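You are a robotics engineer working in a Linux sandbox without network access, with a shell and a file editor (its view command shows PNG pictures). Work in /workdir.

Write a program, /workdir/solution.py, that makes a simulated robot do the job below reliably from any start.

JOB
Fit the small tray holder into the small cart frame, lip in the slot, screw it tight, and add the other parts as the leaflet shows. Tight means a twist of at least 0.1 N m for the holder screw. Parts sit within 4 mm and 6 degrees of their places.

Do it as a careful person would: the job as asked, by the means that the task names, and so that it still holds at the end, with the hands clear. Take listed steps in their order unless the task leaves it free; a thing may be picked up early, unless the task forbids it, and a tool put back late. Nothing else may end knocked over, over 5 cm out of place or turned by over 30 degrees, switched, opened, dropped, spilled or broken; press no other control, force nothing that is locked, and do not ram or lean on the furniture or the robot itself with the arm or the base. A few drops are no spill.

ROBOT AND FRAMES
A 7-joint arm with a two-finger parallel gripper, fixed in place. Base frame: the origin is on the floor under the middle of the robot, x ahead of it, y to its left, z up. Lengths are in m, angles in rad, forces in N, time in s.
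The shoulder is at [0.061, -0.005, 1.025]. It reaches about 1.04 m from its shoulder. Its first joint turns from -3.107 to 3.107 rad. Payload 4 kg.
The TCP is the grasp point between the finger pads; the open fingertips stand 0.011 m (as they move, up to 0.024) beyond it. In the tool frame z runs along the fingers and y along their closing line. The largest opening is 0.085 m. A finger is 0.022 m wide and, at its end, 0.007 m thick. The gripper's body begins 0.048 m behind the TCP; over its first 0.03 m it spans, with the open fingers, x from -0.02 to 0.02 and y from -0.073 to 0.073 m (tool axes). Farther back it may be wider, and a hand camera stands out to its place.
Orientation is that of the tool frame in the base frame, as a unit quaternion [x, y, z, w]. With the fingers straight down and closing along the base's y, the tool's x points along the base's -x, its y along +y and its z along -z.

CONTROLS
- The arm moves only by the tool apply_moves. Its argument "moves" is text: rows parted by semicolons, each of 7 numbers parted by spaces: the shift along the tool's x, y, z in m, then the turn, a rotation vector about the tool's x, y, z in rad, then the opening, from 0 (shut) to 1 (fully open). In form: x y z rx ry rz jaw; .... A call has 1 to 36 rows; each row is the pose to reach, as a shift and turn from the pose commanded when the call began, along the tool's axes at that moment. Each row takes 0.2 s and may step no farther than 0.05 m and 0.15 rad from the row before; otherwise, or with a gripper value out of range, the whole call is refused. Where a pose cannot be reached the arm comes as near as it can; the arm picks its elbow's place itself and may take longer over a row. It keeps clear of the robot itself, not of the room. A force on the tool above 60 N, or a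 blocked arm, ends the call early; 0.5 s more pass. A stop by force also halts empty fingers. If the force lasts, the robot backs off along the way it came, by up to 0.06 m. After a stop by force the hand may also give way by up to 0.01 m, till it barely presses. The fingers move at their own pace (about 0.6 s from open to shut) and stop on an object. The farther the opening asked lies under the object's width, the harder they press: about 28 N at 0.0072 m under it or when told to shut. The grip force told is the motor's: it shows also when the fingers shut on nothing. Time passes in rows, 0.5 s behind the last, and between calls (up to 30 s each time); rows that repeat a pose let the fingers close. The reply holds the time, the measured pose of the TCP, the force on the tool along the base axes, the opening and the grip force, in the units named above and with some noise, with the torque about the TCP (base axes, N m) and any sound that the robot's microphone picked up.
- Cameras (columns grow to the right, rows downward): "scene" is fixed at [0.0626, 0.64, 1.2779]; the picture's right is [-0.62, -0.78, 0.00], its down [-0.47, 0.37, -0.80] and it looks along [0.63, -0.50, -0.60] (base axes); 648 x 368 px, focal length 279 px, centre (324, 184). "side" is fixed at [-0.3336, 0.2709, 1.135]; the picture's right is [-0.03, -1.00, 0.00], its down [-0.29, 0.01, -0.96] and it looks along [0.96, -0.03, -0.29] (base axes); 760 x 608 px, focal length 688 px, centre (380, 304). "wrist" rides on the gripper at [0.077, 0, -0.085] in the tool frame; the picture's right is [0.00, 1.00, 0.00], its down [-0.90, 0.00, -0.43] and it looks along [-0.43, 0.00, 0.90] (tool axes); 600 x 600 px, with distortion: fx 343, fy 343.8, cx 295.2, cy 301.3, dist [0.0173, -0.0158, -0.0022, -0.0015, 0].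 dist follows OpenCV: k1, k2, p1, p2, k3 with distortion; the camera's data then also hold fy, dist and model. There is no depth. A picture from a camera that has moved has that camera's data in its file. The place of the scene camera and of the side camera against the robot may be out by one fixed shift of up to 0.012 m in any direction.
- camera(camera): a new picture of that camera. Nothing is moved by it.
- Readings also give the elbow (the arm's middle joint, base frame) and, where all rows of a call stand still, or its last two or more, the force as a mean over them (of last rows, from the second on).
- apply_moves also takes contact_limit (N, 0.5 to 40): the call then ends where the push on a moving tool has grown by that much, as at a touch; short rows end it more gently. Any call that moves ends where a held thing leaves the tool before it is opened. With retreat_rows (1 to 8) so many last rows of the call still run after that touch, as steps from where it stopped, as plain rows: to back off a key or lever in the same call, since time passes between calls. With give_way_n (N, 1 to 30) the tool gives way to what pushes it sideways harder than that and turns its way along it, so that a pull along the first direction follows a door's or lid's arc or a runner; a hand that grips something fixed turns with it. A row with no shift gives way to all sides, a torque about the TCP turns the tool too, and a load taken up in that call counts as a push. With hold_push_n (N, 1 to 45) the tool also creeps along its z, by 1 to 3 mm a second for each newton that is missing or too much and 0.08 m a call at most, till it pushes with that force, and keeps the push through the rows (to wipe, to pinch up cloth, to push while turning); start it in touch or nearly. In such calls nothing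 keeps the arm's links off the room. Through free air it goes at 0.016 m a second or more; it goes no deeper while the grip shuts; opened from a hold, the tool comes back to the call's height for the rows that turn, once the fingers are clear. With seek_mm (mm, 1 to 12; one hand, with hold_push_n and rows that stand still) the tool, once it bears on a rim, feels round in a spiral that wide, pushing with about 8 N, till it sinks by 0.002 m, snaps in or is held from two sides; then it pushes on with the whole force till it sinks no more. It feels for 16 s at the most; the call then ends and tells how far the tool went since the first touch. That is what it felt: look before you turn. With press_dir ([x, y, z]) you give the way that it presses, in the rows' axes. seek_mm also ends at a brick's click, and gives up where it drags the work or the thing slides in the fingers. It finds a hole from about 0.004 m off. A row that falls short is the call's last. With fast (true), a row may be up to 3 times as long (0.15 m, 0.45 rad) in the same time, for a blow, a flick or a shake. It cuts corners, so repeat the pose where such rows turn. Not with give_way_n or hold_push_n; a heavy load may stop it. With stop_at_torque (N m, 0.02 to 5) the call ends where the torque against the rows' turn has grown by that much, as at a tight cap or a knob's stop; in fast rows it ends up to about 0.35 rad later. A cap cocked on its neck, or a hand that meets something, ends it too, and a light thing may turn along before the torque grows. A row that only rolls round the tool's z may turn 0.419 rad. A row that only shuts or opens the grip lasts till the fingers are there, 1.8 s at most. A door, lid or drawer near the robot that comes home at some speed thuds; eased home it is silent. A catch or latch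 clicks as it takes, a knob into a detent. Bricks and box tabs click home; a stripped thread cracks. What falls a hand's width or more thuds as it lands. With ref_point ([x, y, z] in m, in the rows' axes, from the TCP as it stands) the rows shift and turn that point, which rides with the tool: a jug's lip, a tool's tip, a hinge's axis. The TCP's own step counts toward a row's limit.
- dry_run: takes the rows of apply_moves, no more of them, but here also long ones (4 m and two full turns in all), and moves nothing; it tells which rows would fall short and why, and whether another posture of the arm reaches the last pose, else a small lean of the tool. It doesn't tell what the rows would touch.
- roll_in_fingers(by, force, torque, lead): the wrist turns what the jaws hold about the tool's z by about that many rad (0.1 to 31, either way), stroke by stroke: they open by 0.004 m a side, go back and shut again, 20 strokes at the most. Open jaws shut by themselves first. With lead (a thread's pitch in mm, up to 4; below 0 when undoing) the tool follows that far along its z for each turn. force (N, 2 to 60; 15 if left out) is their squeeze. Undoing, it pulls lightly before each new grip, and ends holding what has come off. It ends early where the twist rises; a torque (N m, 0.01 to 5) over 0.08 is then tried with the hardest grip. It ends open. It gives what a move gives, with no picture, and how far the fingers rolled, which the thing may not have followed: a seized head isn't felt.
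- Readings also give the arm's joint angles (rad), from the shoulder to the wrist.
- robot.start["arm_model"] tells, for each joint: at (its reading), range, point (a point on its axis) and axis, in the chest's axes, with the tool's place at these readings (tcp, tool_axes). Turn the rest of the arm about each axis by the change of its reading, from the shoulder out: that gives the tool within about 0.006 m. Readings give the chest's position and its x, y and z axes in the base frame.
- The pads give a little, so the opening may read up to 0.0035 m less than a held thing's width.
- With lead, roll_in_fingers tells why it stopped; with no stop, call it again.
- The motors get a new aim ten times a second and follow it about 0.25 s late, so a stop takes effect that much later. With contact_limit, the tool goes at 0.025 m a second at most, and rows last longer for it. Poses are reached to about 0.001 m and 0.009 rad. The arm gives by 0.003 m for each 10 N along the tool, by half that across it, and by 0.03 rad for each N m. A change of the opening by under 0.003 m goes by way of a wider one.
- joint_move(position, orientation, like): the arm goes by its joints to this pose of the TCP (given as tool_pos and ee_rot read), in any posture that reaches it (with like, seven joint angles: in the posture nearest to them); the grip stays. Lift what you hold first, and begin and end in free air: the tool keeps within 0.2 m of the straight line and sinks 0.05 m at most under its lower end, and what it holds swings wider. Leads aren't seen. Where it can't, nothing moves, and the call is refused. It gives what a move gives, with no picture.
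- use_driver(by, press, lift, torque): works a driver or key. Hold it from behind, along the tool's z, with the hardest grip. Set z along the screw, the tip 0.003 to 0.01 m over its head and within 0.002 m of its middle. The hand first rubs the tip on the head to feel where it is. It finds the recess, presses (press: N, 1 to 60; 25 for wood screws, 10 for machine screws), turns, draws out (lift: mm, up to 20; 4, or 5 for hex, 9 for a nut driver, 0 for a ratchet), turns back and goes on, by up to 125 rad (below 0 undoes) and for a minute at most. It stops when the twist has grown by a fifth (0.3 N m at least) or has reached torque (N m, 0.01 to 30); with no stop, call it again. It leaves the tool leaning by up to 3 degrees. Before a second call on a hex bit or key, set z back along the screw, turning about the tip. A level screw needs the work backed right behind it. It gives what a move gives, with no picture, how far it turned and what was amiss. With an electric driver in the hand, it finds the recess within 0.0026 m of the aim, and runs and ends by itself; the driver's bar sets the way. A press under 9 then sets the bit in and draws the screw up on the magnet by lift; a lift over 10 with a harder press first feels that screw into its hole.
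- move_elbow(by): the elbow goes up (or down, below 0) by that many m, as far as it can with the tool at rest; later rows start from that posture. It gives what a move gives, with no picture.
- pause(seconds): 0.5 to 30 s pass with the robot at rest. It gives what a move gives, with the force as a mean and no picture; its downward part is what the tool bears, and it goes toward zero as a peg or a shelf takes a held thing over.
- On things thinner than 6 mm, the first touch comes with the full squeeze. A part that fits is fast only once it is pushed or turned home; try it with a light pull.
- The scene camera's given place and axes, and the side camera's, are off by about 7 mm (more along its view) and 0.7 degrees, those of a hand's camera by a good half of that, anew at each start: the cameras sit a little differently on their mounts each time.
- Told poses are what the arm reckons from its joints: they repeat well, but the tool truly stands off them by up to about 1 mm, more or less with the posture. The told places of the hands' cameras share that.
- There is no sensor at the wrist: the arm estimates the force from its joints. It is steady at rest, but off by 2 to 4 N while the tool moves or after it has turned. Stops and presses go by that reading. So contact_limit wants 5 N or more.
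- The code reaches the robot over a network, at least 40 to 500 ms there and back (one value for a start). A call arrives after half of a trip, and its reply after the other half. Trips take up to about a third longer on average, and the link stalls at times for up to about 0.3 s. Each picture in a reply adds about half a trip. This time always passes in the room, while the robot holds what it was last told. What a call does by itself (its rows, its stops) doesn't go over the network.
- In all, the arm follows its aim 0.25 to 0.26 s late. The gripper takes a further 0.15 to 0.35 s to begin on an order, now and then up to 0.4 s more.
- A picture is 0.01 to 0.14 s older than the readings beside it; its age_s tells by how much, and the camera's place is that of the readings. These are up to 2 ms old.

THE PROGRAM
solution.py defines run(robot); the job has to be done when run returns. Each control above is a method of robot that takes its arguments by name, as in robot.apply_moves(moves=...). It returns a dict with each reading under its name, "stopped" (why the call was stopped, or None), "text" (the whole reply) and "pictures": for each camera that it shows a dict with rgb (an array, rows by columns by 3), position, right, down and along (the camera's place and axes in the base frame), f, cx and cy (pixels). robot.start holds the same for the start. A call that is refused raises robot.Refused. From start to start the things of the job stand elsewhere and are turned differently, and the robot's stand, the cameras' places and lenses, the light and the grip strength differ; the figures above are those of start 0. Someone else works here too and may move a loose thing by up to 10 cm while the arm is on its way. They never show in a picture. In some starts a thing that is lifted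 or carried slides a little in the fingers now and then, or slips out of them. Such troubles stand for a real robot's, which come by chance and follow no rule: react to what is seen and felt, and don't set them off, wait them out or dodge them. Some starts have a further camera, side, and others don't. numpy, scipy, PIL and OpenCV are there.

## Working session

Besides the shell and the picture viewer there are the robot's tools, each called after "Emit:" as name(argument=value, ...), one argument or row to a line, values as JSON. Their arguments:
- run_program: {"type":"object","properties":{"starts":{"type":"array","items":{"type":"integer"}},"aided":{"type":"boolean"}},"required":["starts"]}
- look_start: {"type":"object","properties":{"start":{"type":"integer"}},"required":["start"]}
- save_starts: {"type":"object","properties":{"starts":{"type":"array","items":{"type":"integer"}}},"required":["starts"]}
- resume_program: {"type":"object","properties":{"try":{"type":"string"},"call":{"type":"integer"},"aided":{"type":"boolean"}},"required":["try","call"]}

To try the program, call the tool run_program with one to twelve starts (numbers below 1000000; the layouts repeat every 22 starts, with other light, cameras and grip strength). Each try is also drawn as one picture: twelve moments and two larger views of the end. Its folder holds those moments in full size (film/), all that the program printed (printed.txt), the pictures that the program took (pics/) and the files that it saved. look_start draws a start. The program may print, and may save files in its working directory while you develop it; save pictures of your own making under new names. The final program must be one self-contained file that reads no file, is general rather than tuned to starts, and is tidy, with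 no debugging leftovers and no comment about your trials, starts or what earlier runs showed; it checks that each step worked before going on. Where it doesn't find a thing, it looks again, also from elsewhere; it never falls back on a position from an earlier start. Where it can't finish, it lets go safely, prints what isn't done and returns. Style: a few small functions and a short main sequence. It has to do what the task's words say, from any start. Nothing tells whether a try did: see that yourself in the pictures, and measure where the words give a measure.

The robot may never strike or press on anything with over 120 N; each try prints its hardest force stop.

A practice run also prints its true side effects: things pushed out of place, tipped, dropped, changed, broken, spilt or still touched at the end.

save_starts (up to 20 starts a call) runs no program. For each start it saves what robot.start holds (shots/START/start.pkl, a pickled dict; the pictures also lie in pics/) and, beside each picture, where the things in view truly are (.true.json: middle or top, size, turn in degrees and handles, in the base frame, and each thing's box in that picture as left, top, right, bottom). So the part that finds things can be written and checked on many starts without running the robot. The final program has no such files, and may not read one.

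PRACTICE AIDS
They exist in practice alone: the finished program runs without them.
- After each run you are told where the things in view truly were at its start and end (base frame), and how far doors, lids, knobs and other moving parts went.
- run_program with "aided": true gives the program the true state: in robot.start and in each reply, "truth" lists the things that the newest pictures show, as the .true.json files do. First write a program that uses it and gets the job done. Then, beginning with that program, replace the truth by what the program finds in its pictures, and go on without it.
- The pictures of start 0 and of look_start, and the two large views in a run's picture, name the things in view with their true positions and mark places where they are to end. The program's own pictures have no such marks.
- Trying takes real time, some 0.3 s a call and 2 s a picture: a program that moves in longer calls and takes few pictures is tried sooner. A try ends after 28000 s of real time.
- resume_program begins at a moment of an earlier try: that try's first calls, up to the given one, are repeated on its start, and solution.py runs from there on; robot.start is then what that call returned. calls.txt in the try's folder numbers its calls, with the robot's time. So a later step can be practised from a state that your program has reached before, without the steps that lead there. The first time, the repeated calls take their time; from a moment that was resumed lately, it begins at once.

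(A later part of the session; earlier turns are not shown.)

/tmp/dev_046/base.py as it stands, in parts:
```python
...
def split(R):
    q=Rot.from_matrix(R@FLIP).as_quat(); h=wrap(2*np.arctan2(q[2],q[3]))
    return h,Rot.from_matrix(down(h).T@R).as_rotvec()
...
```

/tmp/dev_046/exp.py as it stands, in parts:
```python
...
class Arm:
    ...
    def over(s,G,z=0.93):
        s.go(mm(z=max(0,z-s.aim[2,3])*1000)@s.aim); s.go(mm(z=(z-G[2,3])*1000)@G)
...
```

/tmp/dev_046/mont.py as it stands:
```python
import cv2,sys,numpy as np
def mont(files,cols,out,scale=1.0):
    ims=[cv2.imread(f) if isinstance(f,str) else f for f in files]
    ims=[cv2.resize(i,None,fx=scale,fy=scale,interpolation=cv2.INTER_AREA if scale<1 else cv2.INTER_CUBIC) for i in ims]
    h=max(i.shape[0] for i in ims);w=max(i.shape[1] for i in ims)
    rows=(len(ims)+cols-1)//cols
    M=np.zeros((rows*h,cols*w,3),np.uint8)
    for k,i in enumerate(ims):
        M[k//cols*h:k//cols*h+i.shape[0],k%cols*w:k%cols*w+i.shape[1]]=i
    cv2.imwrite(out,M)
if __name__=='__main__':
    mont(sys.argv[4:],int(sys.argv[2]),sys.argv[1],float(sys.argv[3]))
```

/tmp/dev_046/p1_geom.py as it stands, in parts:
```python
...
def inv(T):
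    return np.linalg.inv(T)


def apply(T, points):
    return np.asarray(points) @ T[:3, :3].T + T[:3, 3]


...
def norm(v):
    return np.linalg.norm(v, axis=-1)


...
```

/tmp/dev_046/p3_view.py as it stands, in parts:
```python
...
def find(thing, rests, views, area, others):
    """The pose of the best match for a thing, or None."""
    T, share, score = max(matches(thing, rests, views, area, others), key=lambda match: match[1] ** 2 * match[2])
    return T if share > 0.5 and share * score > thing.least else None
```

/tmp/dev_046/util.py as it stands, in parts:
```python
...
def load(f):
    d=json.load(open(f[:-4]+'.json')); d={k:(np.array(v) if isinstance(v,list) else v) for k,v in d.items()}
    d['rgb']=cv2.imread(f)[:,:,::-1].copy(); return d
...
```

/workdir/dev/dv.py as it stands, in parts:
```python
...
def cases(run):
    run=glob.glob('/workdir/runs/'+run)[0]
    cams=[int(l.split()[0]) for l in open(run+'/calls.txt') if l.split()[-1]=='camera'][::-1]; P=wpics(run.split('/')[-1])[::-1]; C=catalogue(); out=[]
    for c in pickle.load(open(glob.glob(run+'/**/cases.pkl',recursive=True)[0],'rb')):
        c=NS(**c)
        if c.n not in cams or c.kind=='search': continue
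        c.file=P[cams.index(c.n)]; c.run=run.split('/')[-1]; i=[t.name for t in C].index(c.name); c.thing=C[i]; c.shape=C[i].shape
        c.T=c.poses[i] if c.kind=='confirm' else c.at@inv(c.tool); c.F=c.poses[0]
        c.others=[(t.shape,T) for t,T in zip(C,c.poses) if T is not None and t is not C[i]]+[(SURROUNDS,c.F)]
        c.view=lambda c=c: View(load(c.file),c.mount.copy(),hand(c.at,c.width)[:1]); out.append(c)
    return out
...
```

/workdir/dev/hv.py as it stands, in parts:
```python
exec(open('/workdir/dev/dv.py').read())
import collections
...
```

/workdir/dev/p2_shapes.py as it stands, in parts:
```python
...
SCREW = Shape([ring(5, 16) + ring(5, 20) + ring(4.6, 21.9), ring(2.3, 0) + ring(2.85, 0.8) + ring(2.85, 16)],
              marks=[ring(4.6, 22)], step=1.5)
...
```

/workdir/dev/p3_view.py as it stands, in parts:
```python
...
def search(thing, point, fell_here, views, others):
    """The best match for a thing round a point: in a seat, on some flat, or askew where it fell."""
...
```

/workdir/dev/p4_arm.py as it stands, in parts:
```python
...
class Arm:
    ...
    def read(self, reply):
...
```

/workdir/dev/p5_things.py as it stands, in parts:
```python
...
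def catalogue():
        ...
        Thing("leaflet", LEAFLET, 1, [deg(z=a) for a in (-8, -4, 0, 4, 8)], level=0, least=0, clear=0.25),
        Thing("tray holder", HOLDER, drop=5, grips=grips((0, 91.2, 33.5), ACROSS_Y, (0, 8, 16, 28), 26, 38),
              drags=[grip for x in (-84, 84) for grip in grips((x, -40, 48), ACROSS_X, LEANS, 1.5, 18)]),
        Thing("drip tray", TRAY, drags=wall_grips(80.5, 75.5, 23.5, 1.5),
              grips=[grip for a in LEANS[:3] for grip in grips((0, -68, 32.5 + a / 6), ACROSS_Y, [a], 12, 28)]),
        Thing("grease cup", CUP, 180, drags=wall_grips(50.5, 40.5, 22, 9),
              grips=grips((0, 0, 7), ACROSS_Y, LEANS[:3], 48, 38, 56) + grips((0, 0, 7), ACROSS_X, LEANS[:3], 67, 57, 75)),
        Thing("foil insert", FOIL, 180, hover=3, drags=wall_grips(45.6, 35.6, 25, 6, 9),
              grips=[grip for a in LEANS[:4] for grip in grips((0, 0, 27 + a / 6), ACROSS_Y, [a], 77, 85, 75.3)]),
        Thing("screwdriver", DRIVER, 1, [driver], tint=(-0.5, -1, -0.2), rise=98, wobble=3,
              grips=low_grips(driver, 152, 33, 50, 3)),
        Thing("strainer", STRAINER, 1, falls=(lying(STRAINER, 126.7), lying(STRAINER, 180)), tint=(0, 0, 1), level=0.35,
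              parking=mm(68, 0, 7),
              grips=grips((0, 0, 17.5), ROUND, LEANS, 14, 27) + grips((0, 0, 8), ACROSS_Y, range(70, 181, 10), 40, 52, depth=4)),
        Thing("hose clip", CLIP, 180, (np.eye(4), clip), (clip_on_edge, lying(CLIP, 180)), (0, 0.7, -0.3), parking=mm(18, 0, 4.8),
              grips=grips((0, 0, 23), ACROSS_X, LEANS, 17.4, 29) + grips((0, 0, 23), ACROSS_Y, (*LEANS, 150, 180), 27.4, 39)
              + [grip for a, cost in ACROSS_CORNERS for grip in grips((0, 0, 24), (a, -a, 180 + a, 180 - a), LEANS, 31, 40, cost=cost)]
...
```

```bash
cd /workdir; for s in 74 73 65 84 97 71; do echo $s; grep -E "^T " runs/057_start$s/log.txt | cut -c1-200; done
```

```text
74
T shut 0.0/16.5
T 77.2 77.1/0.1 77.1/0.0 77.1/0.0 77.1/0.0 77.1/0.0 77.1/0.1 77.1/0.0 77.1/0.1 77.1/0.0 77.6/0.0 
T 76.9 77.1/0.0 77.6/0.0 77.1/0.0 77.1/0.1 77.1/0.2 78.4/0.0 77.1/0.1 77.1/0.1 77.1/0.1 77.1/0.2 
T 76.6 77.1/0.1 77.1/0.0 77.1/0.1 77.1/0.0 77.1/0.0 77.1/0.1 77.1/0.0 77.1/0.0 77.1/0.1 77.1/0.1 
T 76.3 76.4/1.0 76.9/0.5 76.9/0.8 76.9/0.1 76.9/0.1 76.9/0.0 76.9/0.0 76.9/0.1 76.9/0.1 76.9/0.0 
T 76.0 76.4/1.2 76.9/1.3 76.9/1.1 76.4/0.4 76.9/0.2 76.4/1.0 76.9/0.8 76.4/1.3 76.9/0.9 76.4/1.1 
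T 75.7 76.9/0.5 76.4/1.3 76.9/0.7 76.4/1.1 76.9/1.5 76.4/0.6 76.9/1.0 76.4/1.2 76.9/0.9 76.4/1.0 
T 75.4 76.0/1.7 76.0/0.1 stopped in row 1: the held thing left th
73
T shut 0.0/15.8
T 77.2 77.3/0.2 78.0/0.1 78.0/0.0 78.0/0.2 78.0/0.1 77.7/0.0 77.3/0.1 77.3/0.0 77.3/0.1 77.3/0.1 
T 76.9 77.3/0.0 77.3/0.1 77.3/0.1 77.3/0.0 77.3/0.0 77.3/0.2 77.3/0.1 77.3/0.0 77.3/0.1 77.3/0.0 
T 76.6 77.3/0.1 77.3/0.0 77.3/0.0 77.3/0.0 77.3/0.1 77.3/0.1 77.3/0.0 77.3/0.2 77.3/0.0 77.3/0.0 
T 76.3 76.6/1.7 76.6/0.3 76.6/0.1 76.6/0.0 76.6/0.0 77.3/0.0 77.3/0.1 77.3/0.1 77.3/0.1 77.3/0.2 
T 76.0 76.6/1.5 76.6/0.2 76.3/0.7 76.6/0.9 76.3/0.7 76.6/1.5 76.3/1.1 76.6/1.1 76.3/1.0 76.6/0.8 
T 75.7 76.3/1.5 76.6/0.9 76.3/1.1 76.6/1.3 76.3/0.6 76.6/1.0 76.3/1.1 76.6/0.4 76.3/1.1 76.6/0.7 
T 75.4 75.9/0.0 stopped in row 1: the held thing left th
65
T shut 0.0/21.7
T 77.2 77.2/0.1 77.2/0.0 77.2/0.1 77.2/0.1 77.2/0.0 77.6/0.1 77.2/0.1 77.2/0.0 77.2/0.0 77.2/0.0 
T 76.9 77.2/0.1 77.2/0.1 77.2/0.1 77.2/0.1 77.2/0.0 85.1/0.0 77.2/0.0 77.2/0.1 77.2/0.1 77.2/0.2 
T 76.6 77.2/0.0 77.2/0.0 77.2/0.1 77.2/0.1 77.2/0.0 77.2/0.0 77.2/0.2 76.9/1.0 76.9/0.5 76.9/0.1 
T 76.3 76.9/0.0 76.9/0.1 76.9/0.0 76.9/0.0 76.9/0.1 76.9/0.1 76.9/0.1 76.9/0.1 76.9/0.0 76.9/0.0 
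T 76.0 76.3/1.0 76.9/1.6 76.3/1.2 76.9/1.1 76.9/0.8 76.3/1.0 76.9/1.3 76.3/1.5 76.9/1.1 76.3/1.5 
T 75.7 76.9/0.9 76.3/1.0 76.9/1.3 76.3/1.0 76.9/1.0 76.3/0.8 76.9/0.9 76.3/1.7 76.9/1.3 76.3/1.2 
T 75.4 76.9/0.8 76.0/1.3 75.2/3.3 76.0/0.0 stopped in row 1: the held thing left th
84
T shut 0.0/10.7
T 77.2 77.2/0.1 77.7/0.0 77.2/0.0 77.2/0.1 77.2/0.1 77.2/0.1 77.2/0.1 77.2/0.1 77.2/0.1 77.2/0.1 
T 76.9 77.2/0.1 77.2/0.1 77.2/0.1 77.2/0.0 77.2/0.0 77.2/0.0 77.2/0.0 77.2/0.1 77.2/0.1 77.2/0.2 
T 76.6 77.2/0.2 77.2/0.1 77.2/0.0 77.2/0.1 77.2/0.0 77.2/0.0 77.2/0.0 77.2/0.0 77.2/0.0 77.2/0.1 
T 76.3 76.8/0.5 76.8/0.6 76.8/0.6 76.8/0.6 76.8/0.0 76.8/0.1 76.8/0.1 76.8/0.0 76.8/0.0 76.8/0.2 
T 76.0 76.3/0.7 76.8/1.0 76.8/1.3 76.8/0.2 76.3/1.2 76.8/1.3 76.8/1.3 76.8/0.3 76.3/0.7 76.8/0.2 
T 75.7 76.8/1.4 76.3/0.8 76.8/1.4 76.3/1.3 76.8/1.0 76.3/1.1 76.8/0.9 76.3/1.3 76.8/0.5 76.3/1.0 
T 75.4 75.9/1.8 75.2/0.1 stopped in row 1: the held thing left th
97
T shut 0.0/17.0
T 77.2 77.3/0.0 77.3/0.1 77.3/0.0 77.3/0.1 77.3/0.1 77.3/0.0 77.3/0.0 77.5/0.1 77.3/0.1 77.3/0.1 
T 76.9 77.3/0.1 77.3/0.2 77.3/0.0 77.5/0.1 77.3/0.1 77.3/0.1 77.3/0.0 77.3/0.0 77.3/0.0 77.3/0.1 
T 76.6 77.3/0.1 77.3/0.0 77.3/0.1 77.3/0.2 77.3/0.1 77.3/0.1 77.3/0.1 77.3/0.1 77.3/0.1 77.3/0.1 
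T 76.3 76.8/1.0 76.8/0.4 76.8/0.0 76.8/0.1 76.8/0.0 76.8/0.0 76.8/0.1 77.3/0.1 77.3/0.1 77.3/0.0 
T 76.0 76.8/0.9 76.8/0.7 76.4/0.6 76.8/0.8 76.4/1.2 76.8/1.0 76.4/1.0 76.8/0.6 76.4/1.0 76.8/1.2 
T 75.7 76.4/2.0 76.8/1.0 76.4/1.2 76.8/0.5 76.8/0.6 76.4/0.8 76.8/0.9 76.4/1.3 76.8/1.1 76.4/1.7 
T 75.4 75.9/1.5 75.9/0.0 stopped in row 1: the held thing left th
71
T shut 0.0/20.1
T 77.2 77.1/0.1 77.1/0.1 77.1/0.0 77.1/0.0 77.1/0.1 78.1/0.0 78.1/0.1 78.1/0.0 78.1/0.0 78.1/0.0 
T 76.9 76.8/0.0 76.8/0.1 76.8/0.1 76.8/0.1 76.8/0.0 76.8/0.0 76.8/0.2 76.8/0.0 76.8/0.2 76.8/0.0 
T 76.6 76.8/0.0 76.8/0.0 76.8/0.1 76.8/0.3 76.8/0.0 76.8/0.0 76.8/0.0 76.8/0.1 76.8/0.0 76.8/0.1 
T 76.3 76.8/0.1 76.8/0.0 76.8/0.0 76.8/0.1 76.8/0.0 76.8/0.0 76.8/0.0 76.8/0.1 76.8/0.1 76.8/0.0 
T 76.0 76.5/1.2 76.8/1.0 76.8/1.0 76.8/0.4 76.5/1.3 76.8/0.9 76.8/0.6 76.8/0.1 76.5/1.7 76.8/1.3 
T 75.7 76.8/0.4 76.5/0.9 76.8/0.1 76.5/1.2 76.8/0.7 76.8/0.4 76.8/0.7 76.5/1.4 76.8/1.2 76.5/1.5 
T 75.4 76.8/1.7 76.0/0.7 76.8/0.6 76.0/1.5 76.8/1.0 76.0/1.5 75.5/0.0 stopped in row 1: the held thing left th
```

```bash
cd /workdir; sed -i 's/77, 85, 75.3)/77, 85, 75.85)/' dev/p5_things.py; sed -n '60,400p' dev/p1_geom.py | grep -nE "^def |^class |    def " | tr '\n' ' '; echo; cat dev/p3_view.py
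```

```text
3:def upright(T): 7:def close(A, B, shift, turn): 14:def oblong(x0, x1, y0, y1, z): 18:def box(x0, x1, y0, y1, z0, z1): 22:def rim(x, y, z): 26:def ring(r, z, x=0.0, y=0.0): 30:def handle(*sections): 36:def mirrored(*solids, axis=0): 40:def pan(x0, y0, x1, y1, z): 46:def flange(x0, y0, x1, y1, z0, z1): 50:def hull_edges(hull): 60:class Shape: 63:    def __init__(self, solids=(), marks=(), faint=(), step=4.0): 83:    def sample(a, b, face_a, face_b, step): 88:    def distance(self, points): 92:    def cuts(self, starts, ends, margin): 104:    def hides(self, points, eye): 107:    def outline(self, eye): 
# ---------------------------------------------------------------- fitting shapes to pictures

class View:
    """One picture. `mount` is how the camera truly sits against its told place."""

    def __init__(self, picture, mount, blockers=()):
        self.told = np.eye(4)
        self.told[:3] = np.column_stack([picture[k] for k in ("right", "down", "along", "position")])
        self.mount, self.blockers = mount, list(blockers)
        self.focal = np.array([picture["f"], picture.get("fy", picture["f"])])
        self.centre = np.array([picture["cx"], picture["cy"]])
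        self.dist = np.array(picture.get("dist", np.zeros(5)), float)
        self.rgb = np.asarray(picture["rgb"])
        red, green, blue = cv2.split(np.log(cv2.GaussianBlur(self.rgb.astype(np.float32), (0, 0), 0.7) + 25))
        self.tones = cv2.merge([np.exp((red + green + blue) / 3) / 130, 2 * (red - green), 2 * (green - blue)])

    @property
    def camera(self):
        return self.told @ self.mount

    def project(self, points):
        """Pixels of points; those behind the camera land outside the picture."""
        local = apply(inv(self.camera), points)
        flat = local[..., :2] / np.maximum(local[..., 2:], 0.02 * norm(local)[..., None])
        x, y = np.moveaxis(np.clip(flat, -1, 1), -1, 0)
        k1, k2, p1, p2, k3 = self.dist
        r = x * x + y * y
        gain = r * (k1 + r * (k2 + r * k3))
        bend = [x * gain + 2 * p1 * x * y + p2 * (r + 2 * x * x), y * gain + p1 * (r + 2 * y * y) + 2 * p2 * x * y]
        return (flat + np.stack(bend, -1)) * self.focal + self.centre

    def uncovered(self, others, level):
        """A mask of the pixels that show neither the fingers nor what the others have above a level."""
        mask = np.ones(self.rgb.shape[:2], np.float32)
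        for points in [apply(T, solid) for shape, T in self.blockers + list(others) for solid in shape.solids]:
            if len(points := points[points[:, 2] > level]):
                cv2.fillConvexPoly(mask, cv2.convexHull(self.project(points).round().astype(np.int32)), 0)
        return cv2.erode(mask, np.ones((5, 5)), borderValue=0)

    def sees(self, points, others=()):
        pixels = self.project(points)
        seen = ((pixels > 4) & (pixels < np.array(self.rgb.shape[1::-1]) - 5)).all(-1)
        for shape, T in self.blockers + list(others):
            seen[seen] = ~shape.hides(apply(inv(T), points[seen]), apply(inv(T), self.camera[:3, 3]))
        return seen

    def outline(self, shape, T, others):
        """Indices of a shape's points that show as an edge in the picture."""
        index = shape.outline(apply(inv(T), self.camera[:3, 3]))
        return index[self.sees(apply(T, shape.points[index]), others)]

    def edges(self, shape, T, reach, others=()):
        """Outline points, their normals in the picture, and the place and strength of the edge found for each.

        The outline is first shifted as a whole to where it meets the most edges.
        """
        index = self.outline(shape, T, others)
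        points = shape.points[index]
        if not len(index):
            return points, np.zeros((0, 2)), np.zeros((0, 2)), np.zeros(0)
        pixels = self.project(apply(T, points))
        along = unit(self.project(apply(T, points + shape.tangents[index] * 0.1 * MM)) - pixels)
        across = along[:, ::-1] * [1, -1]
        offsets = np.arange(-2 * reach - 3, 2 * reach + 4) / 2
        lines = pixels[:, None] + offsets[:, None] * across[:, None]
        profile = np.mean([sample(self.tones, lines + k * along[:, None]) for k in (-1.5, 0, 1.5)], axis=0)
        slope = norm(profile[:, 2:] - profile[:, :-2])
        before, here, after, offsets = slope[:, :-2], slope[:, 1:-1], slope[:, 2:], offsets[2:-2]
        peaks = here * ((here >= before) & (here > after))
        each, moves = np.arange(len(index)), np.array(list(product(np.linspace(-reach, reach, 17), repeat=2)))
        expected = np.clip(moves @ across.T, -reach, reach)
        support = np.minimum(here, 0.15)[each, np.rint(2 * (expected - offsets[0])).astype(int)].sum(1)
        expected = expected[(support * np.exp(-0.15 * (norm(moves) / reach) ** 2)).argmax()]
        spread = min(reach, 1 + np.ptp(pixels, axis=0).max() * reach / 200)
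        best = each, (np.sqrt(peaks) * np.exp(-0.5 * ((offsets - expected[:, None]) / spread) ** 2)).argmax(1)
        fine = 0.25 * (after - before)[best] / np.maximum((2 * here - before - after)[best], 1e-6)
        shift = offsets[best[1]] + np.clip(fine, -0.25, 0.25)
        return points, across, pixels + shift[:, None] * across, peaks[best]


def sample(image, pixels):
    return cv2.remap(image, pixels.astype(np.float32), None, cv2.INTER_LINEAR, borderMode=cv2.BORDER_REPLICATE)


ON_BENCH = (10, 10, 0, 0, 0, 10)
ANYHOW = (10,) * 6
RIGID = (0,) * 6
Match = namedtuple("Match", "pose share score")
LEVELS = 0, 14, 22, 48.5, 67, 85  # mm: the bench, the block, the floors of cup, holder and tray, the rails


def fit(shape, T, views, others=(), play=ON_BENCH, about=None, reach=8, mount_play=RIGID):
    """Lay a shape's outline on the edges in the views; returns its pose and the share of outline confirmed.

    `play` is how far the pose may be off (mm along, degrees round the axes of `about`), and `mount_play`
    the same for the camera on its mount, which is corrected in place. Edges are sought within `reach` pixels.
    """
    scale = np.r_[play, mount_play] * np.tile(np.repeat([MM, DEG], 3), 2)
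    about = pose(T[:3, 3]) if about is None else about
    total, share = np.zeros(12), 0.0
    for pixels_off in [r for r in (24, 16, 12, 8, 8, 5, 5, 3, 3, 2, 2) if r <= reach]:
        slopes, misses, strengths, slack = [], [], [], []
        for view in views:
            points, across, found, strength = view.edges(shape, T, pixels_off, others)
            points = apply(T, points)
            pixels = view.project(points)
            push = np.stack([((view.project(points + e * 1e-5) - pixels) * across).sum(1) / 1e-5 for e in np.eye(3)], 1)
            slopes.append(np.hstack([sign * part @ U[:3, :3] for sign, U in ((1, about), (-1, view.camera))
                                     for part in (push, np.cross(points - U[:3, 3], push))]))
            misses.append(((found - pixels) * across).sum(1))
            strengths.append(strength)
            slack.append(np.maximum(1.2, norm(push) * 0.65 * MM) * np.clip(strength / 0.25, 1, 1.6))
        slope, miss, strength = np.vstack(slopes) * scale, np.concatenate(misses), np.concatenate(strengths)
        if len(miss) < 10:
            return T, 0.0
        weight = np.clip(strength / 0.08, 0, 1) ** 2 / (1 + (3 * miss / pixels_off) ** 2)
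        step = np.linalg.solve((slope.T * weight) @ slope + np.eye(12), (slope.T * weight) @ miss - total)
        total += step
        step *= scale
        T = about @ pose(step[:3], step[3:6]) @ inv(about) @ T
        views[0].mount[:] = views[0].mount @ pose(step[6:9], step[9:])
        share = np.mean((abs(miss) < np.concatenate(slack)) & (strength > 0.035))
    return T, share


def plan_view(views, masks, grid, ground, tint):
    """How much each point of a level grid differs from the ground there by a tint, from 0 to 1."""
    total, weights = np.zeros(grid.shape[:2]), 0.05
    for view, mask in zip(views, masks):
        pixels, sight = view.project(grid), view.camera[:3, 3] - grid
        weight = ground * sample(mask, pixels) * (sight[..., 2] / norm(sight) ** 2) ** 4
        if weight.any():
            value = sample(view.tones @ np.float32(tint), pixels)
            total += weight * np.clip(value - np.median(value[weight > 0.2 * weight.max()]), -0.1, 1)
            weights = weights + weight
    return np.float32(total / weights)


def stencil(shape, T, cell):
    """A filter that rewards a shape's footprint and penalises a band round it."""
    half = int(shape.radius / cell) + 7
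    inside = np.zeros((2 * half + 1,) * 2, np.float32)
    for solid in shape.solids:
        cv2.fillConvexPoly(inside, cv2.convexHull((apply(T, solid)[:, :2] / cell + half).round().astype(np.int32)), 1)
    band = cv2.dilate(inside, cv2.getStructuringElement(cv2.MORPH_ELLIPSE, (9, 9))) - inside
    return inside / inside.sum() - band / band.sum()


def flats(grid, others, overhang):
    """Which points of a level grid lie on a flat top of one of the others, or within so many cells of one."""
    def within(points, margin):
        return np.any([shape.cuts(*[apply(inv(T), points.reshape(-1, 3))] * 2, margin) for shape, T in others], axis=0)

    tops = within(grid, 1.2 * MM) & ~within(grid + 3 * MM * UP, 0)
    return cv2.dilate(cv2.erode(np.uint8(tops).reshape(grid.shape[:2]), None, iterations=3), None, iterations=3 + overhang)


def candidates(thing, rest, views, area, others):
    """The likeliest spots for a thing lying as in `rest` within a level area (pose, half sizes).

    Each comes with how like its footprint the blot there is, and how strong.
    """
    middle, half_x, half_y = area
    cell, raised = np.clip(thing.shape.radius / 15, MM, 4 * MM), middle[2, 3] > BENCH_Z + MM
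    x, y = np.meshgrid(np.arange(-half_x, half_x, cell), np.arange(-half_y, half_y, cell))
    grid = apply(middle, np.dstack([x, y, 0 * x]))
    masks = [view.uncovered(others, raised * (middle[2, 3] + 3 * MM)) for view in views]
    ground = flats(grid, others, 0 if thing.shiny else 15) if raised else 1
    plan = plan_view(views, masks, grid + (0.5 if thing.blurs(rest) else thing.level) * thing.top(rest) * UP, ground, thing.tint)
    headings = [deg(z=a) for a in range(0, thing.period(rest), 6)]
    stencils = [stencil(thing.shape, T @ rest, cell) for T in headings]
    scores = np.array([cv2.filter2D(plan, -1, s, borderType=cv2.BORDER_CONSTANT) for s in stencils])
    best, heading = scores.max(0), scores.argmax(0)
    for _ in range(5):
        at = np.unravel_index(best.argmax(), best.shape)
        footprint = cv2.GaussianBlur(np.float32(stencils[heading[at]] > 0), (0, 0), 1)
        blot = cv2.getRectSubPix(plan, footprint.shape, np.float32(at[::-1]))
        likeness = cv2.matchTemplate(blot, footprint, cv2.TM_CCOEFF_NORMED).item()
        yield middle @ pose((x[at], y[at], 0)) @ headings[heading[at]], likeness, best[at]
        best[np.hypot(x - x[at], y - y[at]) < 12 * MM] = -1


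def nearest_views(views, shape, T, others):
    """The three views that show most of a shape."""
    points = apply(T, shape.points[::len(shape.points) // 40 + 1])
    return sorted(views, key=lambda v: -v.sees(points, others).sum() / norm((v.camera - T)[:3, 3]) ** 2)[:3]


def matches(thing, rests, views, area, others):
    """Poses within a level area that look like a thing."""
    play = ON_BENCH if area[0][2, 3] < BENCH_Z + MM else ANYHOW
    for rest in rests:
        for spot, likeness, score in candidates(thing, rest, views, area, others):
            if thing.blurs(rest):
                yield Match(spot @ rest, likeness, score)
            elif score > thing.least:
                near = nearest_views(views, thing.shape, spot @ rest, others)
                for turn in range(0, thing.period(rest), 90):
                    yield Match(*fit(thing.shape, spot @ deg(z=turn) @ rest, near, others, play, spot), score)


def edge_distances(view, others):
    """For eight directions, how far each pixel is from an edge that no known thing accounts for."""
    across, down = (cv2.Sobel(view.tones, cv2.CV_32F, *order, scale=1000) for order in ((1, 0), (0, 1)))
    edges = cv2.Canny(np.int16(across), np.int16(down), 200, 400, L2gradient=True) * view.uncovered([], 0)
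    for shape, T in others:
        for pixel in view.project(apply(T, shape.points[view.outline(shape, T, [])])):
            cv2.circle(edges, pixel.round().astype(int).tolist(), 3, 0, -1)
    direction = ((down - 1j * across) ** 2).sum(2)
    return np.array([cv2.distanceTransform(np.uint8((edges == 0) | (abs(np.angle(direction / 1j ** (k / 2))) > 0.7)), cv2.DIST_L2, 3)
                     for k in range(8)])


def scattered(poses, count, shift, turn):
    """So many random poses round each given one, by about so many mm and degrees."""
    poses = np.repeat(poses, count, axis=0)
    poses[:, :3, :3] = Rotation.from_rotvec(np.random.normal(0, turn, (len(poses), 3)) * DEG).as_matrix() @ poses[:, :3, :3]
    poses[:, :3, 3] += np.random.normal(0, shift, (len(poses), 3)) * MM
    return poses


def tumbles(shape, T, views, others):
    """Guesses at how a shape lies after a fall from a pose: a swarm of poses climbs toward the edges in the views."""
    maps, index = [edge_distances(view, others) for view in views], shape.outline(apply(inv(T), T[:3, 3] + [0.05, 0.03, 0.4]))
    index = index[np.linspace(0, len(index) - 1, 70).astype(int)]
    ends = (shape.points[index] - shape.middle + [[[0]], [[MM]]] * shape.tangents[index]).reshape(-1, 3)

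    def support(poses, blur):
        points, total = ends @ poses[:, :3, :3].transpose(0, 2, 1) + poses[:, None, :3, 3], 0
        for view, distances in zip(views, maps):
            a, b = np.split(view.project(points), 2, axis=1)
            column, row = np.clip(a.round().astype(int), 0, np.array(distances.shape[:0:-1]) - 1).T
            direction = np.rint(np.arctan2(*(b - a).T[::-1]) * 8 / np.pi).astype(int) % 8
            total += np.sqrt(np.exp(-(distances[direction, row, column] / blur) ** 2).mean(0))
        return total * (points[..., 2].min(1) > BENCH_Z - 5 * MM)

    swarm = scattered([pose((*apply(T, shape.middle)[:2], BENCH_Z + 55 * MM), turn_of(T))], 30000, (70, 70, 30), (25, 25, 45))
    worth = np.concatenate([support(part, 25) for part in np.split(swarm, 10)])
    for count, step in ((500, 14), (400, 12), (300, 10), (200, 8), (150, 6), (100, 4), (60, 3), (30, 2)):
        parents = swarm[np.argsort(-worth)[:count]]
        swarm = scattered(parents, 24, 0.7 * step, 0.6 * step)
        swarm[::24] = parents
        worth = support(swarm, 1.4 * step)
        best = 24 * np.arange(count) + worth.reshape(count, 24).argmax(1)
        swarm, worth = swarm[best], worth[best]
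    return swarm @ pose(-shape.middle)


def askew(shape, guesses, views, others):
    """Matches that lean on something at any angle, starting from guessed poses."""
    found = [fit(shape, T, views, others, ANYHOW, reach=24) for T in guesses]
    for T, _ in sorted(found, key=lambda pair: -pair[1])[:8]:
        for _ in range(4):
            T, share = fit(shape, T, views, others, ANYHOW, reach=24)
            if share > 0.7 and touching((shape, T), others, 5) and not touching((shape, T), others[:1], -4):
                yield Match(T, share, 0.3)


def possible(thing, T, views, others):
    """Whether a thing may be at a pose: in sight, over the bench, not face down in another, no pan on its edge."""
    points = apply(T, thing.shape.points)
    low = points[points[:, 2].argmin()]
    core = np.array([low + 4 * MM * UP, apply(T, thing.shape.middle)])
    if low[2] < BENCH_Z - 4 * MM or (thing.drags and T[2, 2] < 0.5):
        return False
    if T[2, 2] < -0.3 and any(shape.cuts(*apply(inv(U), core)[:, None], 0) for shape, U in others):
        return False
    part = 0.6 if thing.drags and not upright(T) else 0.3
    return any(len(view.outline(thing.shape, T, others)) > part * len(thing.shape.outline(apply(inv(T), view.camera[:3, 3])))
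               for view in views)


def best_match(thing, found, views, others):
    """The best of the matches for a thing, or None if none is good enough."""
    good = [m for m in found if m.share > thing.clear and m.share * m.score > thing.least and possible(thing, m.pose, views, others)]
    return max(good, key=lambda m: m.share ** 2 * m.score, default=None)


def search(thing, point, fell_here, views, others):
    """The best match for a thing round a point: in a seat, on some flat, or askew where it fell."""
    shape, small = thing.shape, thing.parking is not None
    seats = [T for T in thing.seats if norm((T[:3, 3] - point)[:2]) < 0.15][-1:]
    found = [Match(*fit(shape, T, views, others, (2, 2, 0, 4 * small, 4 * small, 3), reach=12), 0.6) for T in seats]
    for level in LEVELS if small else [0]:
        area = pose((*point[:2], BENCH_Z + level * MM)), 0.16 + shape.radius, 0.16 + shape.radius
        found += matches(thing, [*thing.rests, *thing.falls], views, area, others)
    match = best_match(thing, found, views, others)
    if fell_here and not (match and match.share > 0.78):
        guesses = [U @ pose(-shape.middle) for T in seats for k in (0.3, 1) for U in scattered([T @ pose(shape.middle)], 20, 5 * k, 20 * k)]
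        found += askew(shape, guesses + ([] if small else list(tumbles(shape, thing.pose, views, others))), views, others)
    return best_match(thing, found, views, others)
```

```bash
cd /workdir; sed -n '/put in the first screw/,$p' runs/054_start111/log.txt | head -24 | cut -c1-230; echo; grep -B8 -A4 "FAULT the second screw does not sit" runs/054_start71/log.txt runs/054_start91/log.txt runs/051_start84/log.txt -h | cut -c1-200
```

```text
== put in the first screw @120 t=261 cpu=33
  @120 pick first screw [-300.1  103.1    4. ] y-60 t0.0 roll/lean [53.  0. -0.] w 10.6
   @124 confirm first screw 0.68 moved [-1.4 -0.5 -0.   0.   0.  -0.4] [-301.2  104.1    4. ] y-60 t0.0 TRUE d[-0.1 -2.2  0. ] t13
   w 11.2 f 40.4
   @131 hold first screw w11.2 ['0.61', '0.62', '0.65', '0.71', '0.51', '0.73', '0.72', '0.64', '0.74', '0.92', '0.71', '0.93'] [ 9.   8.9  3.4  5.4 -6.9 -0.1] TRUE d[-5.   9.7 -3.4] t15
    @133 move_elbow [ -50.6 -100.4  159.1] [-0.7, -0.8, 0.7] 0.0112 {'out of reach, approached as far as the arm can': 'row 1'}
   @134 hold first screw w11.2 ['0.58', '0.55', '0.58', '0.51', '0.80', '0.56', '0.54', '0.57', '0.61', '0.49', '0.60', '0.43'] [ 0. -0. -0. -0. -0. -0.] TRUE d[11.7 -1.1 -0.8] t16
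  @134 over [-58. -99.  75.] y120 t0.0 roll/lean [-105.   -1.    9.]
   @136 hold first screw w11.2 ['0.75', '0.71', '0.70', '0.66', '0.59', '0.46', '0.72', '0.72', '0.74', '0.69', '0.73', '0.68'] [-0.  -0.6 -0.6 -1.5 -0.3 -0.5] TRUE d[11.8 -1.  -1. ] t16
   base 0.98 [ 0.5 -0.3]
    @138 apply_moves [-50.1 -99.7 123.9] [0.1, -0.9, 1.3] 0.0112 {'stopped': 'stopped in row 8: the force on the tool changed by as much a'}
    @139 apply_moves [-50.1 -99.6 123.9] [-1.2, -0.4, 0.4] 0.0112 {'stopped': 'stopped in row 4: the force on the tool changed by as much a'}
    @140 apply_moves [ -47.7 -102.2  116.6] [-0.8, -0.3, -0.7] 0.0109 {'stopped': 'stopped in row 3: it sank and bears again, or is held from t', 'the tool went since the first touch': [-0.0025, -0.0023, -0.007]}
   @143 hold first screw w10.9 ['0.68', '0.57', '0.58', '0.58', '0.84', '0.47', '0.62', '0.58', '0.62', '0.59', '0.58', '0.59'] [-1.4  0.1  0.5 -1.2  2.8  2.6] TRUE d[16.4 -2.6  2.9] t55
   base 0.98 [-0.1  0.1]
   release at [-58.8 -98.3  75.7] y120 t0.3
   @150 confirm first screw 0.48 moved [-2.5 -3.6  0.   0.   0.   0.1] [-58. -99.  75.] y120 t0.0 TRUE d[16.7 -3.5  4. ] t74
  @151 FAULT the first screw does not sit as it should 
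    @157 move_elbow [-17.8 -46.7 248.5] [0.0, 0.1, -1.7] 0.0851 {'out of reach, approached as far as the arm can': 'row 1'}
   match first screw None alt [ -58.3 -102.4   74.8] y120 t7.2 0.48/0.60 
   match first screw None alt [ -51.9 -104.9   64.9] y120 t8.6 0.71/0.30 
    @161 move_elbow [-32.5 -93.2 208.6] [-0.5, -0.5, -0.5] 0.0851 {'out of reach, approached as far as the arm can': 'row 1'}
   match first screw None alt [-56.4 -98.4  74.9] y120 t7.3 0.38/0.60 
   match first screw None alt [-56.4 -98.4  74.9] y120 t7.3 0.38/0.60 

  @68 over [-346.3   99.7    4. ] y120 t0.0 roll/lean [12. -1. -0.]
   @70 hold second screw w10.9 ['1.00', '0.74', '0.80', '0.67', '0.75', '0.56', '0.86', '1.00', '0.87', '0.99', '0.88', '0.97'] [-0.7  0.1 -1.4  0.3 -0.1 -0.2] TRUE d[-2.3  1.1  2.9] t1
   base 0.99 [0.7 0. ]
    @72 apply_moves [-348.5  102.5   53.7] [-0.6, -1.2, 0.7] 0.0109 {'stopped': 'stopped in row 12: the force on the tool changed by as much '}
    @73 apply_moves [-349.3  103.1   53.7] [0.0, 0.2, 0.3] 0.0109 {'stopped': 'stopped in row 5: the force on the tool changed by as much a'}
    @74 apply_moves [-351.1  105.2   43.8] [-0.2, 2.4, 7.7] 0.0104 {'the tool went since the first touch': [0.0017, 0.0014, -0.0097]}
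   release at [-349.5  104.5    1.2] y120 t0.6
   @78 confirm second screw 0.20 moved [-0.1 -1.4  0.   0.   0.   0. ] [-346.7  100.3    4. ] y120 t0.0 TRUE d[-12.3   9.9   3. ] t81
  @79 FAULT the second screw does not sit as it should 
    @85 move_elbow [-306.3  108.2  254.5] [3.3, 0.8, -0.1] 0.0851 {'out of reach, approached as far as the arm can': 'row 1'}
   match second screw [-349.6  101.    16.6] y138 t80.5 0.82/0.19 alt [-446.6  -45.4   23.8] y-88 t4.4 0.93/0.22 TRUE d[-1.4  1.9 -0.4] t81
   match second screw [-349.6  101.    16.6] y138 t80.5 0.82/0.19 alt [-446.6  -45.4   23.8] y-88 t4.4 0.93/0.22 TRUE d[-1.4  1.9 -0.4] t81
  @86 SEEK second screw [-349.6  101.    16.6] y138 t80.5
--
  @51 over [-347.2  100.2    4. ] y-30 t0.0 roll/lean [23. -1. 24.]
   @53 hold second screw w10.8 ['0.98', '0.98', '1.00', '0.92', '0.26', '0.60', '0.95', '1.00', '0.96', '0.96', '0.96', '0.96'] [-0.7 -0.   0.7 -0.6  0.3 -0.8] TRUE d[ 1.4 -1.2 -2.8] t5
   base 0.98 [ 0.8 -0.3]
    @55 apply_moves [-339.2   91.4   52.7] [-0.7, -0.4, 0.0] 0.0108 {'stopped': 'stopped in row 9: the force on the tool changed by as much a'}
    @56 apply_moves [-338.2   91.5   52.7] [-0.3, 1.2, 1.0] 0.0108 {'stopped': 'stopped in row 5: the force on the tool changed by as much a'}
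    @57 apply_moves [-340.1   92.7   42.8] [0.6, -0.9, 0.7] 0.0108 {'stopped': 'stopped in row 3: it sank and bears again, or is held from t', 'the tool went since the first touch': [0.0013, -0.0001, 
   release at [-348.7  101.9    9.4] y-30 t1.1
   @61 confirm second screw 1.00 moved [-3.9  0.5  0.   0.   0.   0. ] [-349.8  101.9    4. ] y-30 t0.0 TRUE d[ 1.4 -1.8  0. ] t16
  @62 FAULT the second screw does not sit as it should 
    @64 move_elbow [-391.2   99.8  255. ] [1.2, -2.6, -0.2] 0.0852 {'out of reach, approached as far as the arm can': 'row 1'}
   match second screw [-348.3  102.1    3.9] y-30 t5.3 0.93/0.60 alt [-349.5  103.2   31.3] y-50 t3.4 0.88/0.23 TRUE d[ 0.9 -2.1  0.2] t16
   match second screw [-348.3  102.1    3.9] y-30 t5.3 0.93/0.60 alt [-349.5  103.2   31.3] y-50 t3.4 0.88/0.23 TRUE d[ 0.9 -2.1  0.2] t16
  @69 SEEK second screw [-348.3  102.1    3.9] y-30 t5.3
--
  @70 over [-347.7  100.2    4. ] y120 t0.0 roll/lean [  8.  -1. -11.]
   @72 hold second screw w10.3 ['0.99', '0.99', '0.96', '0.73', '0.68', '0.67', '0.99', '0.99', '0.99', '0.91', '0.78', '0.89'] [-0.5  0.4 -0.8  0.3 -0.1 -0.1] TRUE d[0.5 0.5 2.5] t1
   base 1.00 [0.5 0.5]
    @74 apply_moves [-352.2  106.7   55.5] [0.1, 0.0, 1.1] 0.0103 {'stopped': 'stopped in row 11: the force on the tool changed by as much '}
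    @75 apply_moves [-352.1  106.7   55.5] [0.2, -0.4, 0.2] 0.0103 {'stopped': 'stopped in row 4: the force on the tool changed by as much a'}
    @76 apply_moves [-353.5  108.    43.5] [-0.7, 0.0, 0.1] 0.0108 {'stopped': 'stopped in row 3: it sank and bears again, or is held from t', 'the tool went since the first touch': [0.0013, 0.0014, -
   release at [-350.1  101.7    3.1] y120 t1.1
   @80 confirm second screw 0.84 moved [ 4.   0.2  0.   0.   0.  -0.3] [-350.5  103.8    4. ] y120 t0.0 TRUE d[ 2.3 -3.9 -0. ] t17
  @81 FAULT the second screw does not sit as it should 
    @87 move_elbow [-324.8  149.3  251.7] [-0.5, 0.7, 0.6] 0.0851 {'out of reach, approached as far as the arm can': 'row 1'}
   match second screw [-349.6  102.8    4. ] y120 t2.5 0.95/0.40 alt [-349.6  103.    36.1] y-90 t1.3 0.77/0.21 TRUE d[ 1.8 -3.  -0. ] t17
   match second screw [-349.6  102.8    4. ] y120 t2.5 0.95/0.40 alt [-349.6  103.    36.1] y-90 t1.3 0.77/0.21 TRUE d[ 1.8 -3.  -0. ] t17
  @88 SEEK second screw [-349.6  102.8    4. ] y120 t2.5
```

```bash
cd /workdir; cat dev/hv.py; cat > /tmp/a.py <<'E'
exec(open('/workdir/dev/dv.py').read())
import os
np.set_printoptions(precision=1)
for run in sorted(glob.glob('/workdir/runs/05[014]_*')):
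    cs=[NS(**c) for c in pickle.load(open(run+'/cases.pkl','rb'))]; prev=None; line=''
    for c in cs:
        if c.kind=='hold' and c.name.endswith(' screw'):
            T=c.at@inv(c.tool); m=apply(T,SCREW.middle); L=[t for t in c.truth if 'r screw' in t['name']]
            if not L: continue
            t=min(L,key=lambda t:norm(t['centre']-m)); d=(t['centre']-m)@c.at[:3,:3]*1000
            line+=(' | @%d '%c.n if prev!='hold' else ' ')+('%.0f,%.0f/%d'%(d[0],d[2],t['tilt']) if norm(d)<30 else 'gone')
        prev=c.kind
    print(run[-10:].replace('_start','_'),line.replace('-0,','0,').replace('-0/','0/'))
E
python /tmp/a.py
```

```text
exec(open('/workdir/dev/dv.py').read())
import collections
E=collections.defaultdict(list)
for r in sorted(glob.glob('/workdir/runs/'+sys.argv[1]))[int(sys.argv[2])::2]:
    r=r.split('/')[-1]
    for c in cases(r):
        if c.kind!='hold' or c.width<3: continue
        key={'first screw':'r screw','second screw':'r screw','screwdriver':'driver'}.get(c.name,c.name)
        L=[t for t in c.truth or [] if key in t['name'] and norm(t['centre']-apply(c.T,c.shape.middle))<.03]
        if not L: continue
        T,s=c.thing.in_hand(c.T,c.at@mm(z=fingertip(c.width)-5),c.view(),c.others); d=(L[0]['centre']-apply(T,c.shape.middle))*1000@c.at[:3,:3]
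        if key=='driver': d=d@c.at[:3,:3].T@T[:3,:3]; d[:2]*=1-4.3/norm(d[:2])
        E[key].append(norm(d[:2]))
        if norm(d[:2])>2.2 or s<.6: print(r[-2:],c.n,key,'%.2f'%s,d.round(1),end='; ')
print({k:(len(v),round(float(np.mean(v)),1)) for k,v in E.items()})
50_53  | @75 1,1/1 2,0/1 | @179 1,-1/0 2,-2/0 | @217 0,0/2 2,-1/1
50_57  | @51 0,0/1 2,-1/0 | @94 -1,0/1 1,0/1 | @126 1,-1/1 0,-1/3
50_58  | @90 2,0/0 3,-2/0 | @125 1,0/2 2,-1/1
50_59  | @116 0,0/3 2,-1/2 | @148 1,0/2 1,1/3
50_61  | @115 0,0/1 1,0/0 | @148 0,0/2 1,0/1
50_62  | @70 -1,0/1 0,-1/1 | @113 -1,0/0 1,-1/0 | @147 -1,0/1 1,-3/1
50_63  | @101 1,-1/0 1,-2/1 | @138 0,0/0 1,-1/1
50_64  | @69 0,0/1 0,1/1 | @107 -1,0/1 1,-2/1 | @145 -1,0/1 0,-1/1
50_65  | @105 -1,1/1 0,-1/1 | @139 -1,0/1 1,-1/1
50_66  | @80 1,0/1 1,0/0 | @138 0,0/1 1,-1/0 | @172 0,0/0 0,-2/1
50_67  | @74 0,0/1 -1,0/5 | @114 0,0/1 -1,-1/1 | @146 1,0/1 0,-1/1
50_68  | @139 0,0/0 0,0/1 | @175 -1,0/1 0,-1/0
51_69  | @51 0,1/1 -1,2/7 | @143 gone | @162 gone | @182 -7,-6/180 -6,-7/180 | @208 -1,0/120 -1,0/120 | @235 -1,0/82 -1,1/82 | @260 gone | @280 0,0/83 1,1/83 | @312 -1,0/1 1,-1/1 | @355 0,0/1 1,-1/0
51_70  | @97 0,-1/4 1,0/4 | @146 0,0/1 1,-1/1
51_75 
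51_80  | @89 0,0/0 1,0/1 | @132 0,0/2 1,-1/1
51_81  | @155 0,0/0 0,-2/1 | @197 1,0/1 0,1/2
51_83 
51_84  | @70 -1,0/1 -1,-2/1 | @98 -3,-1/14 0,-2/2 0,-2/2 | @137 -2,0/1 -1,-1/1 | @182 -1,0/1 0,-1/0
51_85  | @87 1,-1/1 2,-2/0 | @126 1,0/2 2,-2/1
51_87  | @87 0,0/0 0,0/1 | @128 -1,0/0 0,0/2
51_88  | @67 0,0/1 0,1/0 | @107 -1,0/0 0,0/0 | @148 -1,0/1 0,-1/0
51_89 
51_90  | @161 2,-3/2 1,-3/2 2,-3/3 | @213 -1,0/2 0,1/1
4_105  | @116 -1,0/2 1,-1/1 | @164 0,0/1 1,0/0
4_111  | @71 1,0/2 -1,1/7 -3,2/7 | @131 0,0/15 11,2/16 12,3/16 17,-1/55
54_71  | @49 0,0/3 1,-1/1 | @68 0,0/1 1,-1/1 | @97 0,0/79 -1,0/79 | @158 0,-1/4 1,-1/1 | @202 1,0/2 1,-2/1
54_72  | @99 -1,-1/1 0,-2/1 | @145 -1,-1/3 -2,-1/4
54_73  | @49 0,0/0 0,0/1 | @149 0,0/2 0,-1/1 | @188 -1,-1/1 0,-1/0
54_74  | @50 0,0/3 2,-1/1 | @69 2,0/1 1,1/1 | @175 1,0/0 2,-2/0 | @217 0,-1/2 1,-1/1
54_76  | @52 -1,0/1 1,-2/1 | @90 0,0/1 1,-2/2 | @133 0,0/1 1,-1/1
54_77  | @50 0,-2/0 0,-2/0 | @144 0,1/2 0,0/1 | @188 -1,0/0 0,-1/0
54_78  | @76 0,0/0 1,0/0 | @115 1,0/0 1,-2/0 | @161 1,0/1 2,-1/1
54_79  | @51 -1,-1/3 -1,0/1 | @89 0,-1/5 0,-2/3 | @133 0,0/5 0,-1/2
54_91  | @51 0,1/1 -2,1/5 | @79 -3,0/12 0,-1/0 0,-1/1 | @182 0,0/3 0,-1/1 | @224 -1,0/1 -1,-2/0
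54_97  | @76 1,0/1 1,2/1 | @114 1,-1/3 2,-2/1 | @159 1,0/4 2,-1/2
```

```bash
cd /workdir; cat > /tmp/a.py <<'E'
import glob,re,collections
tot=collections.Counter()
for run in sorted(glob.glob('/workdir/runs/04[4-9]_*')+glob.glob('/workdir/runs/05[014]_*')):
    try: L=open(run+'/log.txt').read().splitlines()
    except: continue
    th=None; over=None
    for i,l in enumerate(L):
        m=re.search(r'pick ([a-z ]+) \[',l)
        if m: th=m.group(1).replace('first ','').replace('second ','')
        m=re.search(r'over (\[.*?\])',l)
        if m: over=m.group(1); z=float(over.strip('[]').split()[2]); tot[th,round(z)]+=1
        if 'went since' in l:
            nxt=next((x for x in L[i+1:i+8] if 'confirm' in x or 'FAULT' in x),''); f='FAULT' if any('FAULT' in x for x in L[i+1:i+6]) else ''
            print(run[-11:].replace('_start','_'),th,round(z),[round(float(x)*1000,1) for x in re.findall(r'-?0\.\d+',l.split('went since')[1])[:3]],nxt[nxt.find('TRUE'):] if 'TRUE' in nxt else '',f)
print({k:v for k,v in tot.items() if v>3})
E
python /tmp/a.py | sort -k2,3 | cut -c1-400
```

```text
Traceback (most recent call last):
  File "/tmp/a.py", line 14, in <module>
    print(run[-11:].replace('_start','_'),th,round(z),[round(float(x)*1000,1) for x in re.findall(r'-?0\.\d+',l.split('went since')[1])[:3]],nxt[nxt.find('TRUE'):] if 'TRUE' in nxt else '',f)
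                                                   ^
NameError: name 'z' is not defined
```

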